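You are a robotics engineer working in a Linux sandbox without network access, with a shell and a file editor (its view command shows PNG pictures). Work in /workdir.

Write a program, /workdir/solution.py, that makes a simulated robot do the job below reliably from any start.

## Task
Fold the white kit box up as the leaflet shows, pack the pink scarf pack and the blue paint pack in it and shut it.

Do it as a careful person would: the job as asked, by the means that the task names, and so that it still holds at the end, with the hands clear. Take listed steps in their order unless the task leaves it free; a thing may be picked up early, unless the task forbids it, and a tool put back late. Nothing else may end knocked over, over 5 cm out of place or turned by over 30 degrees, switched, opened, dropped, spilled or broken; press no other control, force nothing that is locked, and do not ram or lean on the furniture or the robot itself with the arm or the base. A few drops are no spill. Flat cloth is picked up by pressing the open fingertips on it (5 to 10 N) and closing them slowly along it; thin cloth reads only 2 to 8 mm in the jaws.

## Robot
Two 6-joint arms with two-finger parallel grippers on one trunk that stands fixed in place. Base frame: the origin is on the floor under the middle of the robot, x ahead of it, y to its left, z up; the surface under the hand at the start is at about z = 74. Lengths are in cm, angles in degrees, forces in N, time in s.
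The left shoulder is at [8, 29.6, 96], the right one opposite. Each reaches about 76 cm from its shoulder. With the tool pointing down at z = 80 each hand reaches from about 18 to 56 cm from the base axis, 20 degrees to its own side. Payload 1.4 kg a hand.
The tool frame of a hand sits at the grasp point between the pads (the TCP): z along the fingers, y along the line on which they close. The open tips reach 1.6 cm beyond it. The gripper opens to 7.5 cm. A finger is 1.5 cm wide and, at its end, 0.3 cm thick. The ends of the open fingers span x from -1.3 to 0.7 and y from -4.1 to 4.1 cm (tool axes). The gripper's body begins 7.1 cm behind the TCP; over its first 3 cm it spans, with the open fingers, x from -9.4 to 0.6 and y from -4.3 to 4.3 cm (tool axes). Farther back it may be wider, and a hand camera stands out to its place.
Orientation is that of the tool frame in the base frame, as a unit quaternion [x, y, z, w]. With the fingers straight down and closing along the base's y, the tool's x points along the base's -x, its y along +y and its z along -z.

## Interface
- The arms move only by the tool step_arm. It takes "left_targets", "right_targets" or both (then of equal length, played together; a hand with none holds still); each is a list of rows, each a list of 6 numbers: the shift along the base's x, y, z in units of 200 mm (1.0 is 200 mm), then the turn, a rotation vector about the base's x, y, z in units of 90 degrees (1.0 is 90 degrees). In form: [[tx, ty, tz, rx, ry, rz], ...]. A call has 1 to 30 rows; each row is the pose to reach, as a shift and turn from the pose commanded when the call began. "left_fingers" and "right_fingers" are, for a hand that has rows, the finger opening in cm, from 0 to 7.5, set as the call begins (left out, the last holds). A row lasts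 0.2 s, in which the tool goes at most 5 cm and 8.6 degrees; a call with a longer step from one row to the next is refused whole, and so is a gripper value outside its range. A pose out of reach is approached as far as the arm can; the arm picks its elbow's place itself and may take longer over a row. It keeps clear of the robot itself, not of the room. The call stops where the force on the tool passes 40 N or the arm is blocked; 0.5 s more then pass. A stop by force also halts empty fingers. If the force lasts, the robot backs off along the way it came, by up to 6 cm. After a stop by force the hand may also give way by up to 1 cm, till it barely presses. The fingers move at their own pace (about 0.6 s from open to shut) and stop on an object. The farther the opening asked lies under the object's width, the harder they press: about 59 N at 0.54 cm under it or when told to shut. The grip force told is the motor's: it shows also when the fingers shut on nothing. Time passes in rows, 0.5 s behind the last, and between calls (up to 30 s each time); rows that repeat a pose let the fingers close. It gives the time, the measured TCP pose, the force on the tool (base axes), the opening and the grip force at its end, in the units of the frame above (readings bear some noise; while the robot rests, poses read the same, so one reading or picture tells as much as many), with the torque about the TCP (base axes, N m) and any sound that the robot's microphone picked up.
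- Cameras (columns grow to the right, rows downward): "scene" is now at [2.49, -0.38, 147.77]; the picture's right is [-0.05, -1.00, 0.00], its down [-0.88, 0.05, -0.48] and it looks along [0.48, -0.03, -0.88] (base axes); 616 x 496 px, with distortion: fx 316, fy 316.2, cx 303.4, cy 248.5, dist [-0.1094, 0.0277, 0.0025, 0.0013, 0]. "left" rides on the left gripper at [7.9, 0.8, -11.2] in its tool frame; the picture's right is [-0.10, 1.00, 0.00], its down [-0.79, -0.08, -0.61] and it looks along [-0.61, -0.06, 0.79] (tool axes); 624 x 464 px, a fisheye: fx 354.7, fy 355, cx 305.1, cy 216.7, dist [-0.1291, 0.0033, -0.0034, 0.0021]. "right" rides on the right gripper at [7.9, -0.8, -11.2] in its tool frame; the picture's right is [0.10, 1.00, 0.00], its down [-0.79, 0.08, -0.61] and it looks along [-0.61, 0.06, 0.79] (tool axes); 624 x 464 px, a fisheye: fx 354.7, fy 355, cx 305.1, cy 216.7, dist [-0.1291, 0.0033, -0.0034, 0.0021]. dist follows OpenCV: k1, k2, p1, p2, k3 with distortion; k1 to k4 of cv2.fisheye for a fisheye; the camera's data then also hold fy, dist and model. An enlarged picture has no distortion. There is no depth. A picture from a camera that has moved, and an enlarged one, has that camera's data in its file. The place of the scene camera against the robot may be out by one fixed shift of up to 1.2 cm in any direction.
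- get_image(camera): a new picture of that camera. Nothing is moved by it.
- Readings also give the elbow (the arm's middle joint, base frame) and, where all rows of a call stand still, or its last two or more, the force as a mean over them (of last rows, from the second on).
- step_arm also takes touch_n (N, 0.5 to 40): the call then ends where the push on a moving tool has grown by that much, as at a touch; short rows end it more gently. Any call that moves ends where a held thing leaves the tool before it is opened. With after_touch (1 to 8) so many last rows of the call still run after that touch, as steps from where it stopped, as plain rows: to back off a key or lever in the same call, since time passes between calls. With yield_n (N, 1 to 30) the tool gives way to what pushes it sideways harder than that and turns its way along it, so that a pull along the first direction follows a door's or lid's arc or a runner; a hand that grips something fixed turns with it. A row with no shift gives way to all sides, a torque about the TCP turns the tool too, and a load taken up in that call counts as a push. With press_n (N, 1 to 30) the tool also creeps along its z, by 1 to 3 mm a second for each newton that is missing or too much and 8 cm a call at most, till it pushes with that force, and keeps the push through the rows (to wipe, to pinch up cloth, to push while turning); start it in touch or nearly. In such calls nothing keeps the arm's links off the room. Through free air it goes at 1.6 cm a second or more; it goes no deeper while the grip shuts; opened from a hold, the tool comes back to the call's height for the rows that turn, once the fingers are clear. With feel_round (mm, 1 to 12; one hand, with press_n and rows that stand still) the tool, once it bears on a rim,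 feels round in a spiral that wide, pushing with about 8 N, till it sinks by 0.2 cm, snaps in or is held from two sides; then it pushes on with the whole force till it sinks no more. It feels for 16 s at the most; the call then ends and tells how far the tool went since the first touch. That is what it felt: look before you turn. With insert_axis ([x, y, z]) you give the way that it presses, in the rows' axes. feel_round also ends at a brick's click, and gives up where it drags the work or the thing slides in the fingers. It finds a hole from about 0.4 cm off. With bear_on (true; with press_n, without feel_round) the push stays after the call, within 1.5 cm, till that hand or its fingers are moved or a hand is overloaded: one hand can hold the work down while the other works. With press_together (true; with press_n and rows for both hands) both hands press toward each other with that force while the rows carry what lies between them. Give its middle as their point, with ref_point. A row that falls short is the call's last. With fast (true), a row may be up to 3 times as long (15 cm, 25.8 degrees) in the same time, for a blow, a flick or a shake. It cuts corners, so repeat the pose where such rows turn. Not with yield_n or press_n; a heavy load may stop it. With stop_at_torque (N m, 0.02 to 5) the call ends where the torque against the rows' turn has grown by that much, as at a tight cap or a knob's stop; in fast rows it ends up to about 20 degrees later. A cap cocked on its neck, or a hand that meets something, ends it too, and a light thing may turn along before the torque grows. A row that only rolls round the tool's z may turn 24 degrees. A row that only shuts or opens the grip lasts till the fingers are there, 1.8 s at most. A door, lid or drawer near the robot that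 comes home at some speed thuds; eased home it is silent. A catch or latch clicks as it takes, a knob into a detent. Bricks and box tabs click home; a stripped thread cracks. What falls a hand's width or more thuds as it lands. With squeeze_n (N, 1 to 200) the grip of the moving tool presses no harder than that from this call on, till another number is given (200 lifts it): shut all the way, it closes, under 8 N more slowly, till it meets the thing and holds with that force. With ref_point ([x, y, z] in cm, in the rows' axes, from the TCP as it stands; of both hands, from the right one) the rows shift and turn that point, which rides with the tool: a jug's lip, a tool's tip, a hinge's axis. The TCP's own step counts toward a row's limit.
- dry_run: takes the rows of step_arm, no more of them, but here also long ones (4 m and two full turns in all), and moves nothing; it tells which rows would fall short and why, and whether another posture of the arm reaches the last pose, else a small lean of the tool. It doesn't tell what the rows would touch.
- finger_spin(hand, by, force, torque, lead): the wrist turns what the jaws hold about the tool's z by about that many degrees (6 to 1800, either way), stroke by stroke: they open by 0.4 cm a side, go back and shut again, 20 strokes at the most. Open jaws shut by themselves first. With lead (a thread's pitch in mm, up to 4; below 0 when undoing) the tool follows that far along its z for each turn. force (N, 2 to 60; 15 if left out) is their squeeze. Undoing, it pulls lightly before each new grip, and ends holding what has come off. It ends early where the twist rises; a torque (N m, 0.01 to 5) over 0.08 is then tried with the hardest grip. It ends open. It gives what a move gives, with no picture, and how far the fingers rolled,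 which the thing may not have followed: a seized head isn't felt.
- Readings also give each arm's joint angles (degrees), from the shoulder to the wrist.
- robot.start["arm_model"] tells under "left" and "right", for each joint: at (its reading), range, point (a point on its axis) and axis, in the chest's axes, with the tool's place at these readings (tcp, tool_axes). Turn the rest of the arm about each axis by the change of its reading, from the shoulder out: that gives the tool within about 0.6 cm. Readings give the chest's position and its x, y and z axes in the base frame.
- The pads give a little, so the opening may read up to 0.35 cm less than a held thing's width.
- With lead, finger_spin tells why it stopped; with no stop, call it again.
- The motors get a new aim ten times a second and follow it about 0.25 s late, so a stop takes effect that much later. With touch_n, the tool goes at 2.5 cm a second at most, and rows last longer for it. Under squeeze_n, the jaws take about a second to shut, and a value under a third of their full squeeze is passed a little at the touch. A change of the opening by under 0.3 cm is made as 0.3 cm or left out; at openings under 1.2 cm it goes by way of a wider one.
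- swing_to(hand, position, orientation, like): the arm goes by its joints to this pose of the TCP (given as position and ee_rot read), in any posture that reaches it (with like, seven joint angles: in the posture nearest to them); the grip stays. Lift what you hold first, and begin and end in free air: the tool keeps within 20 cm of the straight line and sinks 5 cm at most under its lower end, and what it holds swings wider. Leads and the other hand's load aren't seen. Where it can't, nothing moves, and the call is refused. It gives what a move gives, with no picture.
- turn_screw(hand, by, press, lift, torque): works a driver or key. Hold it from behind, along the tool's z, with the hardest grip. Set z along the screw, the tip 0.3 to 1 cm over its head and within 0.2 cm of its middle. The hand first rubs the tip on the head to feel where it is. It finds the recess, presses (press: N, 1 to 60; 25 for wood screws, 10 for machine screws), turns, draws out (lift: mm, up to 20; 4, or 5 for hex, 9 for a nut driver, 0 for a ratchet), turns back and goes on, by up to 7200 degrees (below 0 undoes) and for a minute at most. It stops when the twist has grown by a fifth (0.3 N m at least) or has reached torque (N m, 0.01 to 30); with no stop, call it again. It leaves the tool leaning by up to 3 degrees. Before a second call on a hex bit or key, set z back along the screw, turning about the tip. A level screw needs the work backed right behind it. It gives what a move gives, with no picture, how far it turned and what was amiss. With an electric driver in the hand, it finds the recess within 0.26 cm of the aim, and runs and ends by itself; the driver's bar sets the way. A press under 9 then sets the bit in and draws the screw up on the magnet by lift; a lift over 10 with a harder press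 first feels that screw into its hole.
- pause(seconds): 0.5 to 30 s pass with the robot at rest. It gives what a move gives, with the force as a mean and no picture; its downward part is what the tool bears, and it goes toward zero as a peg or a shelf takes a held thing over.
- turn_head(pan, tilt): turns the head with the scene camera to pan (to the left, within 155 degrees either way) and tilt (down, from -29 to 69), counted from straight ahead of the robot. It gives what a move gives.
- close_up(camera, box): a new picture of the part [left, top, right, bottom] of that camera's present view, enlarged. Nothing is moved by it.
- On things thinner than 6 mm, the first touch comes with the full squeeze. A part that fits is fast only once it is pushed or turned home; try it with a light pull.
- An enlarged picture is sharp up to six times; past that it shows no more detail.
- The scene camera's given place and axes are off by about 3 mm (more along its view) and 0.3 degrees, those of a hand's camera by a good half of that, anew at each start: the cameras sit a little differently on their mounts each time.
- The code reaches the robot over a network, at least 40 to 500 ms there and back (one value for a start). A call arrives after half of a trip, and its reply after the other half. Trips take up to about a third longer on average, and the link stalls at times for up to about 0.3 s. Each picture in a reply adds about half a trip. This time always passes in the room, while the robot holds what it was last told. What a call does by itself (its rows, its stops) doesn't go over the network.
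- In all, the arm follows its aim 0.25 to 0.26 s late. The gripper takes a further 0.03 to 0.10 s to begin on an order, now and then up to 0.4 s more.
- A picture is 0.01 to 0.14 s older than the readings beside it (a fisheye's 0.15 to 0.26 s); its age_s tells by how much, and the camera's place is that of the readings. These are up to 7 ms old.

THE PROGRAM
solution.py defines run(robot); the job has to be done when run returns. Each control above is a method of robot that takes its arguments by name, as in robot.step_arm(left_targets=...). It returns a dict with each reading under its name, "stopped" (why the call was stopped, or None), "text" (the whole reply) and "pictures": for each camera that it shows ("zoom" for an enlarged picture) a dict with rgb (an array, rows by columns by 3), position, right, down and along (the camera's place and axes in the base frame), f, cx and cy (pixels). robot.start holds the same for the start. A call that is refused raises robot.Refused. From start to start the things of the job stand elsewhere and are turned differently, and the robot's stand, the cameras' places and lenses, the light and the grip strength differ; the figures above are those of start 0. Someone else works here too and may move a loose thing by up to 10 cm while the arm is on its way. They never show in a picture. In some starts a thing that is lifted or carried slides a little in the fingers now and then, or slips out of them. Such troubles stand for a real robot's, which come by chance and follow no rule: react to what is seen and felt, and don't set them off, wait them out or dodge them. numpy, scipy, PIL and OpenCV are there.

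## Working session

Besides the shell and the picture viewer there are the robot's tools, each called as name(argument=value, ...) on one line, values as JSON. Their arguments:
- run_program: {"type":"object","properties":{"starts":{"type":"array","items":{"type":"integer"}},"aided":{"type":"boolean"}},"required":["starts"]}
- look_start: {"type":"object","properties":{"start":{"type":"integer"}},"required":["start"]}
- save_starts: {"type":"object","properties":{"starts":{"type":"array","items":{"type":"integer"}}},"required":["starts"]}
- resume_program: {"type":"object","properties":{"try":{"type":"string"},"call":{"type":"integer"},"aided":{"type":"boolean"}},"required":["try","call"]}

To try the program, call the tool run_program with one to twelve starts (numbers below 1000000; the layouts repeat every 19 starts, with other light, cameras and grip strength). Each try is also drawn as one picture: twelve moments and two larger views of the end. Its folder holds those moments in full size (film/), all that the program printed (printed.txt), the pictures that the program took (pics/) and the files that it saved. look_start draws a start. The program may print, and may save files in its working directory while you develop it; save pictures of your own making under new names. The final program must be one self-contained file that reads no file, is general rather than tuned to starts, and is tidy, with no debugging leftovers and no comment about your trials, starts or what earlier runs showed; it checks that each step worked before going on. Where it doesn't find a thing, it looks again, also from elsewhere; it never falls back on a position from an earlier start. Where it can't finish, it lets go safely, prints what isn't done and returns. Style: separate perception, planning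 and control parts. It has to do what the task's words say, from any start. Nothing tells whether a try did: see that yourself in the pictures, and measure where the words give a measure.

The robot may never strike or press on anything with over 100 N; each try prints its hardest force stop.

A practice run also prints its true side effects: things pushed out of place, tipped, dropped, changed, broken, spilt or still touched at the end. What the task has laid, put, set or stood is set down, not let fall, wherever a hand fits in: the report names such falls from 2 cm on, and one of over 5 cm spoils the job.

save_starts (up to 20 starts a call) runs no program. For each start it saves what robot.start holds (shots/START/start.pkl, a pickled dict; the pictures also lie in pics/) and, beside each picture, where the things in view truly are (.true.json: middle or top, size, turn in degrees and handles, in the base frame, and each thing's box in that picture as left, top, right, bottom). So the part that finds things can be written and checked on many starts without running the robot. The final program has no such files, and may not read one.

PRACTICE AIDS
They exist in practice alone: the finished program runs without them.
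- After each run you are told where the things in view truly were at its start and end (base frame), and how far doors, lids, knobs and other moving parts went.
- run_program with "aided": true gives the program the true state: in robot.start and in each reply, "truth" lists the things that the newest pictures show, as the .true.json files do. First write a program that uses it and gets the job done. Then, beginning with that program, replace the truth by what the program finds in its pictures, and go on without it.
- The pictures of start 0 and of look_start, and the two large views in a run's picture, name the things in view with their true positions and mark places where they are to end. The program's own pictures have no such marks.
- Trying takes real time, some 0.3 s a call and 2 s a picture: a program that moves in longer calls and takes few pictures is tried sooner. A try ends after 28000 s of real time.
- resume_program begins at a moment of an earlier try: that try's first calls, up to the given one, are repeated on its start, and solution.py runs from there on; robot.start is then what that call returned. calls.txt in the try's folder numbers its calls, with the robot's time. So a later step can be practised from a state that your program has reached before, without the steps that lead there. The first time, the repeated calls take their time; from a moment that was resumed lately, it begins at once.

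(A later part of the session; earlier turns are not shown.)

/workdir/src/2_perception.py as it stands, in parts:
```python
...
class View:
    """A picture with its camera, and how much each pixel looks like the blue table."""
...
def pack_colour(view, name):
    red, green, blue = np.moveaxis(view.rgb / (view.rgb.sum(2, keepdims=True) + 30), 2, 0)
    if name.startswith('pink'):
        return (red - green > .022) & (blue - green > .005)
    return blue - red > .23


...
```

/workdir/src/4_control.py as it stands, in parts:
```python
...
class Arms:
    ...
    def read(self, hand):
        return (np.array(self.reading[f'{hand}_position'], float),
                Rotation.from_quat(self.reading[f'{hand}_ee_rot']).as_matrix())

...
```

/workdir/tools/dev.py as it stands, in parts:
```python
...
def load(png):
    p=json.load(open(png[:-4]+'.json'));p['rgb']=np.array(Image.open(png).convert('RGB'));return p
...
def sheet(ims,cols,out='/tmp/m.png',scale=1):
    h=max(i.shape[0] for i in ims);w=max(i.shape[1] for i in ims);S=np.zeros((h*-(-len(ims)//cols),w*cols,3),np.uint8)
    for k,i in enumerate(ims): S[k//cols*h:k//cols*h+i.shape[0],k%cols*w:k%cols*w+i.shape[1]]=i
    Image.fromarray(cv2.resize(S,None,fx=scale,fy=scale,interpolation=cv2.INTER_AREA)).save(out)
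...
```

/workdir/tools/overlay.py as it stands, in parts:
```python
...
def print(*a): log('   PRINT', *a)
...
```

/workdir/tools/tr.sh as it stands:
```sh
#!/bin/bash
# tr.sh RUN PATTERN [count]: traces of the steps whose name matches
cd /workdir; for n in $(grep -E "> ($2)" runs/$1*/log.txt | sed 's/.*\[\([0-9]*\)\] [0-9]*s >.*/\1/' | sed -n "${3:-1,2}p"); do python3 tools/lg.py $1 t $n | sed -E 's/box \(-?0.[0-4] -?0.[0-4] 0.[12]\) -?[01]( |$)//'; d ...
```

```bash
cd /workdir; ls runs/060_start16; grep -o "WT=[0-9]*\|IW=[0-9]*" runs/03[56]_start16/*.txt | tail -8; ls -t runs/080_start16/pics | head -8; sed -n 340,425p src/2_perception.py; tools/tr.sh 080 pack
```

```text
calls.txt
film
film.png
log.pkl
pics
printed.txt
solution.py
runs/036_start16/printed.txt:IW=101
runs/036_start16/printed.txt:WT=78
runs/036_start16/printed.txt:IW=98
runs/036_start16/printed.txt:WT=81
runs/036_start16/printed.txt:IW=94
runs/036_start16/printed.txt:WT=85
runs/036_start16/printed.txt:IW=88
runs/036_start16/printed.txt:WT=91
515_scene.json
515_scene.png
518_zoom.json
518_zoom.png
543_zoom.json
543_zoom.png
544_scene.json
544_scene.png
    if not len(poses):
        return None
    best = poses[np.concatenate([score(part) for part in np.array_split(poses, 20)]).argmax()]
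    poses = best + np.array(list(itertools.product(np.arange(-1.5, 1.6, .25), np.arange(-1.5, 1.6, .25), range(-4, 5))))
    scores = score(poses)
    return Leaflet(*poses[scores > scores.max() - .2].mean(0)) if scores.max() > 7 else None


def pack_colour(view, name):
    red, green, blue = np.moveaxis(view.rgb / (view.rgb.sum(2, keepdims=True) + 30), 2, 0)
    if name.startswith('pink'):
        return (red - green > .022) & (blue - green > .005)
    return blue - red > .23


def find_pack(view, name, floor=0.):
    """A pack, by the outline of its colour, and how well that outline fits it; None if it isn't seen."""
    size, mask = PACK_SIZES[name], pack_colour(view, name)
    rows, columns = np.nonzero(ndimage.binary_opening(mask, np.ones((2, 2))))
    if len(rows) < 20:
        return None, 0.
    grid = np.dstack([np.moveaxis(np.mgrid[5:95:.25, -60:60:.25], 0, -1), np.full((360, 480), TABLE + floor + size[2] / 2)])
    coloured = (sample(np.float32(mask), view.project(grid)) > .5) & view.sees(grid, 0)
    labels, count = ndimage.label(ndimage.binary_closing(coloured, iterations=3))
    if not count:
        return None, 0.
    patch = grid[labels == np.bincount(labels.ravel())[1:].argmax() + 1]
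    (x, y), (a, b), yaw = cv2.minAreaRect(np.float32(patch[:, :2]))
    region = cv2.convexHull(np.float32(view.project(patch)))
    near = np.array([cv2.pointPolygonTest(region, (float(c), float(r)), True) > -2 for c, r in zip(columns, rows)])
    if near.sum() < 20:
        return None, 0.
    seen = cv2.convexHull(np.float32(np.c_[columns, rows][near]))

    def misfit(pose):
        outline = cv2.convexHull(np.float32(view.project(Pack(name, *pose[:2], 10 * pose[2], floor).corners())))
        common = cv2.intersectConvexConvex(outline, seen)[0]
        return 1 - common / (cv2.contourArea(outline) + cv2.contourArea(seen) - common)

    start = np.array([x, y, (yaw + 90 * (b > a)) / 10])
    best = minimize(misfit, start, method='Nelder-Mead',
                    options={'initial_simplex': start + np.r_[np.zeros((1, 3)), .4 * np.eye(3)], 'xatol': .01})
    return Pack(name, *best.x[:2], 10 * best.x[2], floor), 1 - best.fun


# ---------------------------------------------------------------------------------- calibration

Sighting = namedtuple('Sighting', 'q tcp axes whitening')


def sight_hand(view, box, q, tcp, axes, search):
    """The pose of a tool, read off its camera's picture of the box; None if too little of it is seen."""
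    edges = Edges(view, box)
    points, across = edges.points[edges.cut], edges.across[edges.cut]
    if len(points) < 60:
        return None
    steps = np.arange(-search, search + .1, .75)
    turns = np.array(list(itertools.product(steps, steps, steps[::3]))) @ view.axes
    rays = [(points[::2] + side * across[::2] - view.position) @ turn(turns) @ view.axes.T for side in (.5, -.5)]
    table, card = (sample(image, view.pixels(ray)) for image, ray in
                   zip((view.table, (1 - view.table) * (view.light > np.log(90))), rays))
    best = turns[(table * card).sum(1).argmax()]
    tcp, axes = turn(best) @ (tcp - view.position) + view.position, turn(best) @ axes
    view.shift(np.r_[0, 0, 0, best], view.position)
    motion, information = fit_camera(view, box, tcp, [2, 2, 2, 4, 4, 4], (1, .8, .5, .3, .2, .15))
    share, count = match(view, box)
    if share < .3 or count < 40:
        return None
    covariance = np.linalg.inv(information) + np.diag([.08] * 3 + [.25] * 3) ** 2
    return Sighting(q, tcp + motion[:3], turn(motion[3:]) @ axes, np.linalg.cholesky(np.linalg.inv(covariance)).T)


def fit_arm(hand, sightings):
    """The errors of an arm that best explain where its camera saw the tool to be, and what is left over."""
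    def residuals(values):
        error, parts = ArmError(hand, values * ArmError.SPREAD), [values]
        for sighting in sightings:
            tcp, axes = error.true_pose(sighting.q)
            parts.append(sighting.whitening @ np.r_[tcp + axes @ error.camera_shift - sighting.tcp,
                                                    turn_vector(axes @ error.camera_turn @ sighting.axes.T)])
        return np.concatenate(parts)

    result = least_squares(residuals, np.zeros(len(ArmError.SPREAD)), loss='soft_l1', f_scale=2.5, max_nfev=12)
    return ArmError(hand, result.x * ArmError.SPREAD), norm(result.fun[len(result.x):].reshape(-1, 6))
[488] 149s > pack the blue paint pack left e30 c9 grasp=(0, 35, 0) 
 [489] l (18.7 -20.9 7.4)(24.2 -16.0 7.4) F (-2 12 0) 
 PRINT pack the blue paint pack: the blue paint pack has been moved; looking again
 [491] l (18.6 -20.6 7.0)(24.1 -15.7 7.0) F (0 -4 -0) 
 [492] l (18.5 -20.4 11.9)(24.0 -15.5 11.8) F (0 4 -2) 
 [493] l (20.7 23.0 22.4)(27.3 26.4 22.4) F (2 -3 2) 
[494] 154s =: at (39.1 5.4 62.6) err (0.1 -0.2 -0.4) WT=90/81 IW=90/98
```

```bash
cd /workdir; ls runs/080_start16/pics | grep left | tail -3; python3 - <<'EOF'
exec(open('/workdir/tools/dev.py').read())
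f=sorted(glob.glob('/workdir/runs/080_start16/pics/*left.png'))[-1];g=sorted(glob.glob('/workdir/runs/080_start16/pics/*scene.png'))[-1]
v=View(load(f));print(f,v.white)
sheet([load(f)['rgb'],np.uint8(255*np.dstack([pack_colour(v,'pink'),0*v.table,pack_colour(v,'blue')])),load(g)['rgb']],3,scale=.7)
EOF
```

```text
549_left.json
549_left.png
/workdir/runs/080_start16/pics/549_left.png [0.98 1.   1.01]
```

View /tmp/m.png

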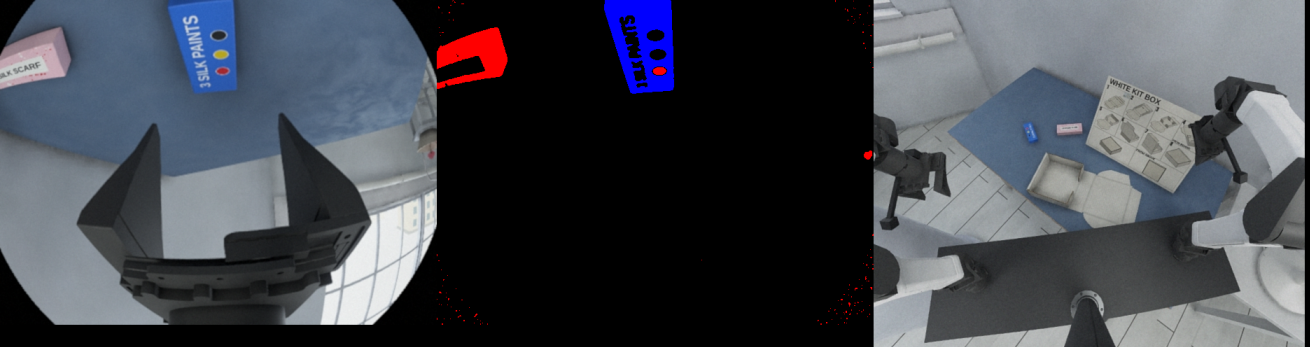

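```bash
cd /workdir; ls; wc -l src/*; cat src/1_model.py
```

```text
__pycache__
lib0.py
lib1.py
lib2.py
ops1.py
ops2.py
pics
runs
shots
solution.py
src
start0
tools
   450 src/1_model.py
   423 src/2_perception.py
   258 src/3_planning.py
   389 src/4_control.py
   967 src/5_steps.py
  2487 total
"""Folds a mailer box up from its flat blank, packs two packs into it and shuts it.

The file has five parts: models, perception, planning, control and the steps of the job.
Lengths are in cm, angles in degrees and forces in N.  The box frame has its origin on the table
under the middle of the box's base; its axes are u (toward the front wall), v and z (up).
"""
import itertools
from collections import Counter, namedtuple

import cv2
import numpy as np
from scipy import ndimage
from scipy.optimize import least_squares, minimize
from scipy.spatial.transform import Rotation


class Trouble(Exception):
    """The job cannot be finished."""


class Retry(Exception):
    """A step has to be planned anew from a fresh look."""


# ======================================================================================= models

X, Y, Z = np.eye(3)
TABLE = 74.0
SIGN = {'left': 1, 'right': -1}
OTHER = {'left': 'right', 'right': 'left'}


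def dot(a, b):
    return (a * b).sum(-1)


def norm(v):
    return np.linalg.norm(v, axis=-1)


def unit(v):
    return v / (norm(v)[..., None] + 1e-12)


def sin(angle):
    return np.sin(np.radians(angle))


def cos(angle):
    return np.cos(np.radians(angle))


def atan(y, x):
    return np.degrees(np.arctan2(y, x))


def wrap(angle):
    return (angle + 180) % 360 - 180


def heading(angle):
    """Level unit vector(s) at this angle from the first axis."""
    return np.stack([cos(angle), sin(angle), np.zeros(np.shape(angle))], -1)


def rising(angle):
    """Unit vector in the box's u-z plane, at this angle above u."""
    return np.array([cos(angle), 0, sin(angle)])


def rot(axis, angle):
    """Matrix (or stack of matrices) of a turn about a unit axis."""
    x, y, z = axis
    skew = np.array([[0, -z, y], [z, 0, -x], [-y, x, 0.]])
    angle = np.asarray(angle)[..., None, None]
    return np.eye(3) + sin(angle) * skew + (1 - cos(angle)) * (skew @ skew)


def turn(vector):
    return Rotation.from_rotvec(np.radians(vector)).as_matrix()


def turn_vector(matrix):
    return np.degrees(Rotation.from_matrix(matrix).as_rotvec())


def down(yaw=0., pitch=0., roll=0.):
    """Tool pointing down, its body toward the heading yaw; pitch tips the fingers that way."""
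    return rot(Z, yaw) @ rot(X, roll) @ rot(Y, -pitch) @ np.diag([-1., 1, -1])


def half_planes(outline):
    """Outward normals and offsets of the convex hull of points in the plane."""
    hull = cv2.convexHull(np.float32(outline))[:, 0].astype(float)
    along = unit(np.roll(hull, -1, 0) - hull)
    normals = np.c_[along[:, 1], -along[:, 0]]
    return normals, dot(normals, hull)


def outside(planes, points):
    """How far points lie outside a convex outline; below zero inside it."""
    normals, offsets = planes
    return (points[..., :2] @ normals.T - offsets).max(-1)


# ---------------------------------------------------------------------------------------- arms

TIP = np.array([0, 0, 1.6])
WRIST = np.array([-4.4, 0, -16.63])
UPPER_ARM, FOREARM, FOREARM_BEND, WRIST_LINK = 26.4, 25.23, 103.77, 7.4
JOINT_MIN = np.array([-148, -88, 2, -88, 2, -118.])
JOINT_MAX = np.array([173, 118, 175, 88, 178, 118.])
JOINT_STIFFNESS = np.array([80, 80, 80, 10, 10, 10.])        # N m per radian
MOST_LAG = 13.5                                              # cm that the TCP may be behind its command
LINK_MASS = np.array([1.5, 1.0, 0.45, 0.9])
CHEST_FRONT, CHEST_Z, CHEST_HALF = 15.3, 82.55, 2.8

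Chain = namedtuple('Chain', 'tcp axes joints joint_axes')


def shoulder(hand):
    return np.array([6, 30. * SIGN[hand], 96])


def inverse(hand, tcp, axes):
    """Joint angles for tool poses; NaN where a pose is out of reach."""
    sign, wrist = SIGN[hand], tcp + axes @ WRIST - shoulder(hand)
    azimuth = atan(wrist[..., 1], wrist[..., 0])
    out, across = heading(azimuth), heading(azimuth + 90)
    x, z = axes[..., 0], axes[..., 2]
    sideways = dot(z, across)
    link = unit(z - sideways[..., None] * across)
    link_angle = (atan(link[..., 2], dot(link, out)) + 270) % 360 - 270
    far = dot(wrist, out) - 2 - WRIST_LINK * dot(link, out)
    high = wrist[..., 2] - WRIST_LINK * link[..., 2]
    span = np.hypot(far, high)
    opening = (span ** 2 + UPPER_ARM ** 2 - FOREARM ** 2) / (2 * span * UPPER_ARM)
    beyond = (span > UPPER_ARM + FOREARM + .7) | (span < 5)
    upper = atan(high, far) + np.degrees(np.arccos(np.where(beyond, np.nan, np.clip(opening, -1, 1))))
    q2 = 90 - upper
    q3 = FOREARM_BEND - q2 - atan(high - UPPER_ARM * sin(upper), far - UPPER_ARM * cos(upper))
    normal = np.cross(across, link)
    return np.stack([-sign * azimuth, q2, q3, 90 - q2 - q3 - link_angle,
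                     90 + sign * np.degrees(np.arcsin(np.clip(sideways, -1, 1))),
                     -sign * atan(dot(x, np.cross(z, normal)), dot(x, normal))], -1)


def forward(hand, q):
    """Tool pose, joint places and joint axes for joint angles."""
    sign = SIGN[hand]
    out, across = heading(-sign * q[..., 0]), heading(90 - sign * q[..., 0])
    q2, q3, q4, q5, q6 = (q[..., k, None] for k in range(1, 6))

    def toward(elevation):
        return out * cos(elevation) + Z * sin(elevation)

    root = shoulder(hand) + 2 * out
    elbow = root + UPPER_ARM * toward(90 - q2)
    bend = elbow + FOREARM * toward(FOREARM_BEND - q2 - q3)
    link = toward(90 - q2 - q3 - q4)
    wrist, normal = bend + WRIST_LINK * link, np.cross(link, across)
    z = link * cos(q5 - 90) + across * sign * sin(q5 - 90)
    x = -normal * cos(q6) + np.cross(z, normal) * sign * sin(q6)
    axes = np.stack([x, np.cross(z, x), z], -1)
    return Chain(wrist - axes @ WRIST, axes,
                 np.stack([root - 2 * out, root, elbow, bend, wrist, wrist], -2),
                 np.stack([-sign * Z + 0 * out, across, across, across, sign * normal, -sign * z], -2))


def joint_margin(q):
    """Degrees to the nearest joint's end, or eighths of a cm to the end of the arm's reach."""
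    stretch = (UPPER_ARM + FOREARM) * (1 - cos((q[..., 2] + 90 - FOREARM_BEND) / 2))
    return np.nan_to_num(np.minimum(np.minimum(q - JOINT_MIN, JOINT_MAX - q).min(-1), 8 * stretch), nan=-50)


def give(hand, q, force, at=TIP):
    """How far the joints give when the tool's point `at` exerts a force, and how far the TCP then lags."""
    chain = forward(hand, q)
    levers = np.cross(chain.joint_axes, ((chain.tcp + chain.axes @ at)[..., None, :] - chain.joints) / 100)
    angles = np.degrees(dot(levers, force[..., None, :]) / JOINT_STIFFNESS)
    return angles, norm(forward(hand, q + angles).tcp - chain.tcp)


def gravity_torque(hand, q):
    chain = forward(hand, q)
    joints = chain.joints
    centres = np.concatenate([(joints[..., 1:4, :] + joints[..., 2:5, :]) / 2,
                              joints[..., 4:5, :] + 6 * chain.axes[..., None, :, 2]], -2)
    moments = np.cross((centres[..., None, :, :] - joints[..., None, :]) / 100, -9.81 * LINK_MASS[:, None] * Z)
    borne = np.arange(4) >= np.minimum(np.arange(6) - 1, 3)[:, None]
    return dot((moments * borne[..., None]).sum(-2), chain.joint_axes)


def both_sides(balls):
    return np.array([(x, sign * y, z, r) for x, y, z, r in balls for sign in ((1, -1) if y else (1,))])


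# Balls (x, y, z, radius) that cover the open hand, for keeping off the trunk and the leaflet.
HAND_COVER = both_sides([(-1.33, 2.95, -2.48, 3.49), (-8.07, 4.64, -6.13, 2.85), (-.33, 4.69, -5.47, 2.64),
                         (.15, 3.85, 1.25, 1.43), (-4.5, 3.6, -10, 3.57), (8.69, 0, -12.13, 2.5),
                         (5.69, 0, -11.8, 2.1)])
COVER_RADII = np.r_[HAND_COVER[:, 3], 4.14, 4.14, 5.56, 3.6, 3.6, 3.6, 4.5]
HAND_CORNERS = both_sides([(-9.4, 4.3, -7.1, 0), (.6, 4.3, -7.1, 0), (10, 2, -10.5, 0)])[:, :3]
# Closer fitting balls of the forearm, the wrist link and the hand, for keeping the arms apart.
FOREARM_BALLS = both_sides([(2.3, 0, 1.1, 3.3), (-.5, 0, -2.2, 4.6), (-1, 0, -8.2, 4.8), (-.7, 0, -16.2, 3.2),
                            (0, 0, -23.4, 5.2), (.3, 0, 1.7, 3.4)])
WRIST_BALLS = both_sides([(-.6, 0, -1.3, 3.9), (.1, 0, .9, 3.2), (-7.1, 0, .9, 2.9), (-6.9, 0, -1.9, 2.9)])
HAND_BALLS = both_sides([(8.6, 0, -12, 1.8), (4.5, 0, -12, 1.5), (-4.3, 0, -12.6, 2.8), (-9.2, 3.2, -7, 1.3),
                         (-4.6, 3.3, -8.3, 1.4), (0, 3.7, -7.3, 1.2), (-.3, 0, 0, 1), (-2, 0, -3.5, 1.8)])
BALL_RADII = np.r_[FOREARM_BALLS[:, 3], WRIST_BALLS[:, 3], HAND_BALLS[:, 3]]


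def placed(origin, axes, points):
    return origin[..., None, :] + points[..., :3] @ np.swapaxes(axes, -1, -2)


def cover(chain):
    elbow, bend, wrist = (chain.joints[..., k, :] for k in (2, 3, 4))
    links = [wrist, (bend + wrist) / 2] + [bend + (elbow - bend) * k / 4 for k in range(5)]
    return np.concatenate([placed(chain.tcp, chain.axes, HAND_COVER), np.stack(links, -2)], -2)


def balls(chain):
    parts, across = [placed(chain.tcp, chain.axes, HAND_BALLS)], chain.joint_axes[..., 1, :]
    for k, link in ((4, WRIST_BALLS), (3, FOREARM_BALLS)):
        along = unit(chain.joints[..., k, :] - chain.joints[..., k - 1, :])
        parts.insert(0, placed(chain.joints[..., k, :], np.stack([np.cross(across, along), across, along], -1), link))
    return np.concatenate(parts, -2)


def arm_gap(these, those):
    """Room between two arms, given by their balls."""
    gaps = norm(these[..., :, None, :] - those[..., None, :, :]) - BALL_RADII[:, None] - BALL_RADII
    return gaps.min((-1, -2))


def fixture_gap(chain, centres):
    """Room between an arm (with its cover) and the trunk, and under the arm and the hand's body."""
    x, y, z = np.moveaxis(centres, -1, 0)
    chest = np.hypot(np.maximum(x - CHEST_FRONT, 0), np.maximum(abs(z - CHEST_Z) - CHEST_HALF, 0))
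    shoulders = np.sqrt((x - 6.6) ** 2 + (abs(y) - 30) ** 2 + (z - 96) ** 2) - 5
    lowest = np.minimum((z - COVER_RADII)[..., len(HAND_COVER):].min(-1),
                        placed(chain.tcp, chain.axes, HAND_CORNERS)[..., 2].min(-1))
    return np.minimum((np.minimum(chest, shoulders) - COVER_RADII).min(-1), lowest - TABLE)


def hand_gap(tip, axes, opening, points):
    """Room between a hand (wedge-shaped fingers, body and camera) and the nearest of the points."""
    if not len(points):
        return np.full(tip.shape[:-1], 99.)
    local = (points - tip[..., None, :]) @ axes
    x, y, back = local[..., 0], abs(local[..., 1]) - np.asarray(opening)[..., None] / 2, -local[..., 2]
    finger = np.maximum.reduce([x - .7, -.68 * (x + .5 + 1.05 * back), -y, y - np.clip(.3 + .28 * back, .3, 2.3),
                                -back, back - 8.7])
    body = np.maximum.reduce([abs(x + 4.6) - 6, abs(local[..., 1]) - 5, 8.7 - back, back - 22])
    camera = norm(local - [8.3, 0, -13.6]) - 2.6
    return np.minimum.reduce([finger, body, camera]).min(-1)


class ArmError:
    """How the true pose of a tool differs from its readings: joint offsets, sag and a shift."""
    SAG = np.array([0, .05, .15, .35, 1.2, 0])                 # degrees per N m
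    SPREAD = np.r_[[2] * 6, .01, .05, .07, .2, .4, .01, 1.2, 1.2, .4, .3, .3, [.15] * 3, [.2] * 3]

    def __init__(self, hand, values=np.zeros(len(SPREAD))):
        self.hand = hand
        self.offset, self.sag, self.shift, tilt, self.camera_shift, camera_turn = np.split(values, [6, 12, 15, 17, 20])
        self.tilt, self.camera_turn = turn(np.r_[tilt, 0]), turn(camera_turn)

    def bend(self, q):
        return self.offset + (self.SAG + self.sag) * gravity_torque(self.hand, q)

    def true_pose(self, q):
        tcp, axes = forward(self.hand, q + self.bend(q))[:2]
        return self.tilt @ (tcp - TABLE * Z) + TABLE * Z + self.shift, self.tilt @ axes

    def joints_for(self, tcp, axes):
        q = inverse(self.hand, (tcp - self.shift - TABLE * Z) @ self.tilt + TABLE * Z, self.tilt.T @ axes)
        return q - self.bend(q)


# -------------------------------------------------------------------------------------- things

CARD = 0.25
CREASE = 28                # N cm that it takes to bend a long crease
HALF_DEPTH, HALF_WIDTH, WALL, WALL_TOP, LID = 8.15, 8.65, 5.11, 0.67, 15.3

Panel = namedtuple('Panel', 'parent hinge away outline')


def mirrored(half):
    return half + [(u, -v) for u, v in half[::-1]]


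def blank_panels():
    """Panels of the flat blank: a point of each one's crease, its heading from there and its outline."""
    panels = {
        'base': Panel(None, (0, 0), 0, mirrored([(8.15, 8.65), (-8.15, 8.65)])),
        'front wall': Panel('base', (8.15, 0), 0, mirrored([(13.26, 8.73), (8.15, 8.73)])),
        'wall top': Panel('front wall', (13.26, 0), 0, mirrored([(13.93, 8.28), (13.26, 8.32)])),
        'inner wall': Panel('wall top', (13.93, 0), 0, mirrored(
            [(18.76, 2.93), (19.06, 3.12), (19.06, 6.18), (18.76, 6.37), (18.76, 7.99), (13.93, 8.28)])),
        'back wall': Panel('base', (-8.15, 0), 180, mirrored([(-8.15, 8.6), (-13.26, 8.6)])),
        'lid': Panel('back wall', (-13.26, 0), 180, mirrored([(-13.26, 8.2), (-28.56, 8.2)])),
        'flap': Panel('lid', (-28.56, 0), 180, mirrored([(-28.56, 7.62), (-32.73, 6.45)]))}
    half = {
        'side': Panel('base', (0, 8.65), 90, [(7.82, 8.65), (7.82, 13.63), (-7.82, 13.63), (-7.82, 8.65)]),
        'front ear': Panel('side', (7.82, 0), 0,
                           [(13.8, 8.88), (13.8, 12.45), (11.84, 13.45), (7.82, 13.45), (7.82, 8.88)]),
        'back ear': Panel('side', (-7.82, 0), 180,
                          [(-7.82, 8.9), (-7.82, 13.45), (-11.6, 13.45), (-13.57, 12.48), (-13.57, 8.9)]),
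        'wing': Panel('lid', (-22, 8.2), 90, [(-13.82, 8.2), (-13.98, 8.98), (-14.55, 9.83), (-15.46, 10.67),
                                              (-16.86, 11.55), (-18.55, 12.37), (-26.17, 12.37), (-27.8, 8.2)])}
    for (side, sign), (name, (parent, (u, v), away, outline)) in itertools.product(SIDES.items(), half.items()):
        panels[f'{side} {name}'] = Panel(f'{side} {parent}' if parent in half else parent, (u, sign * v), sign * away,
                                         [(a, sign * b) for a, b in outline[::sign]])
    return panels


SIDES = {'right': 1, 'left': -1}
PANELS = blank_panels()
NAMES = list(PANELS)
PLANES = [half_planes(panel.outline) for panel in PANELS.values()]
LOCKED = {'front wall': 90, 'wall top': 90, 'inner wall': 90, 'right front ear': 90, 'left front ear': 90}
TABS = 2
FRONT_EARS = [NAMES.index(f'{side} front ear') for side in SIDES]


def carried_by(name):
    """Numbers of the panels that turn with a crease."""
    return [NAMES.index(name)] + [k for child in NAMES if PANELS[child].parent == name for k in carried_by(child)]


def blank_rims(step=0.4):
    """Points along the panels' rims: place, outward direction, panel number and whether the rim is cut."""
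    places, outward, numbers = [], [], []
    for number, panel in enumerate(PANELS.values()):
        corners = np.c_[panel.outline, np.full(len(panel.outline), CARD / 2)]
        for a, b in zip(corners, np.roll(corners, -1, 0)):
            count = int(norm(b - a) / step)
            places += [a + (b - a) * (k + .5) / count for k in range(count)]
            outward += [np.cross(unit(b - a), Z)] * count
            numbers += [number] * count
    places, outward, numbers = np.array(places), np.array(outward), np.array(numbers)
    joined = [(outside(planes, places + .04 * outward) < 0) & (numbers != k) for k, planes in enumerate(PLANES)]
    return places, outward, numbers, ~np.any(joined, 0)


RIM, RIM_OUTWARD, RIM_PANEL, RIM_CUT = blank_rims()


class Placed:
    """Something that stands on the table."""

    def __init__(self, x, y, yaw):
        self.x, self.y, self.yaw = x, y, yaw
        self.origin, self.axes = np.array([x, y, TABLE]), rot(Z, yaw)

    def world(self, points):
        return self.origin + np.asarray(points) @ self.axes.T

    def local(self, points):
        return (points - self.origin) @ self.axes


class Box(Placed):
    """The box: where it stands and how far each crease is folded."""

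    def __init__(self, x, y, yaw, angles=None):
        super().__init__(x, y, yaw)
        self.angles = {name: 0. for name in NAMES} | (angles or {})

    def __getitem__(self, name):
        return self.angles[name]

    def at(self, x, y, yaw):
        return Box(x, y, yaw, self.angles)

    def folded(self, angles):
        return Box(self.x, self.y, self.yaw, self.angles | angles)

    def frames(self):
        """For each panel, the turn and shift that take it from the flat blank to its place."""
        frames = {None: (self.axes, self.origin)}
        for name, panel in PANELS.items():
            fold, hinge = rot(heading(panel.away - 90), self[name]), np.r_[panel.hinge, CARD / 2]
            axes, origin = frames[panel.parent]
            frames[name] = axes @ fold, axes @ (hinge - fold @ hinge) + origin
        return np.array([frames[name][0] for name in NAMES]), np.array([frames[name][1] for name in NAMES])

    def rim(self, above=-1., without=()):
        """Points along the rims that stand at least so high above the table, without those of some panels."""
        axes, origins = self.frames()
        points = (dot(axes[RIM_PANEL], RIM[:, None]) + origins[RIM_PANEL])[::2]
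        return points[(points[:, 2] > TABLE + above) & ~np.isin(RIM_PANEL[::2], without)]

    def outlines(self):
        return [placed(origin, axes, np.c_[panel.outline, np.full(len(panel.outline), CARD / 2)])
                for panel, axes, origin in zip(PANELS.values(), *self.frames())]


def curl(box):
    """How far the inner wall is turned against the front wall."""
    return box['wall top'] + box['inner wall']


PACK_SIZES = {'pink scarf pack': np.array([11.5, 4.8, 2.0]), 'blue paint pack': np.array([11.0, 4.0, 1.8])}


class Pack(Placed):
    """A pack that lies flat, its long side along its first axis."""

    def __init__(self, name, x, y, yaw, floor=0.):
        super().__init__(x, y, yaw)
        self.name, self.size, self.floor = name, PACK_SIZES[name], floor

    def corners(self):
        return self.world(np.array(list(itertools.product((-.5, .5), (-.5, .5), (0, 1)))) * self.size + self.floor * Z)

    def rim(self):
        grid = np.array(list(itertools.product(np.linspace(-.5, .5, 11), (-.5, 0, .5), (.4, 1))))
        return self.world(grid * self.size + self.floor * Z)


def packs_apart(pack, other):
    return outside(half_planes(other.corners()[:, :2]), pack.rim()).min() > .3


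def well_packed(pack, slack):
    """Whether a pack, given in the box's frame, leaves room for the flap, the wings and the back wall."""
    u, v, _ = pack.corners().T
    return u.min() > -7.4 - slack and u.max() < 6.3 + slack and abs(v).max() < 7.2 + slack


class Leaflet(Placed):
    """The leaflet's board; its origin is the middle of its lower edge, and it leans back along its first axis."""
    WIDTH, DEPTH, HEIGHT = 42., 13.6, 26.5

    def face(self, across, up):
        """Points of the board, by their place across it and their share of its height."""
        across, up = np.broadcast_arrays(across, up)
        return np.stack([up * self.DEPTH, across, up * self.HEIGHT], -1)

    def outline(self):
        return self.world(self.face(np.array([-.5, .5, .5, -.5]) * self.WIDTH, np.array([0, 0, 1, 1])))

    def gap(self, points):
        back, across, up = np.moveaxis(self.local(points), -1, 0)
        front = (up * self.DEPTH - back * self.HEIGHT) / np.hypot(self.DEPTH, self.HEIGHT)
        return np.maximum.reduce([front, abs(across) - self.WIDTH / 2, up - self.HEIGHT])
```

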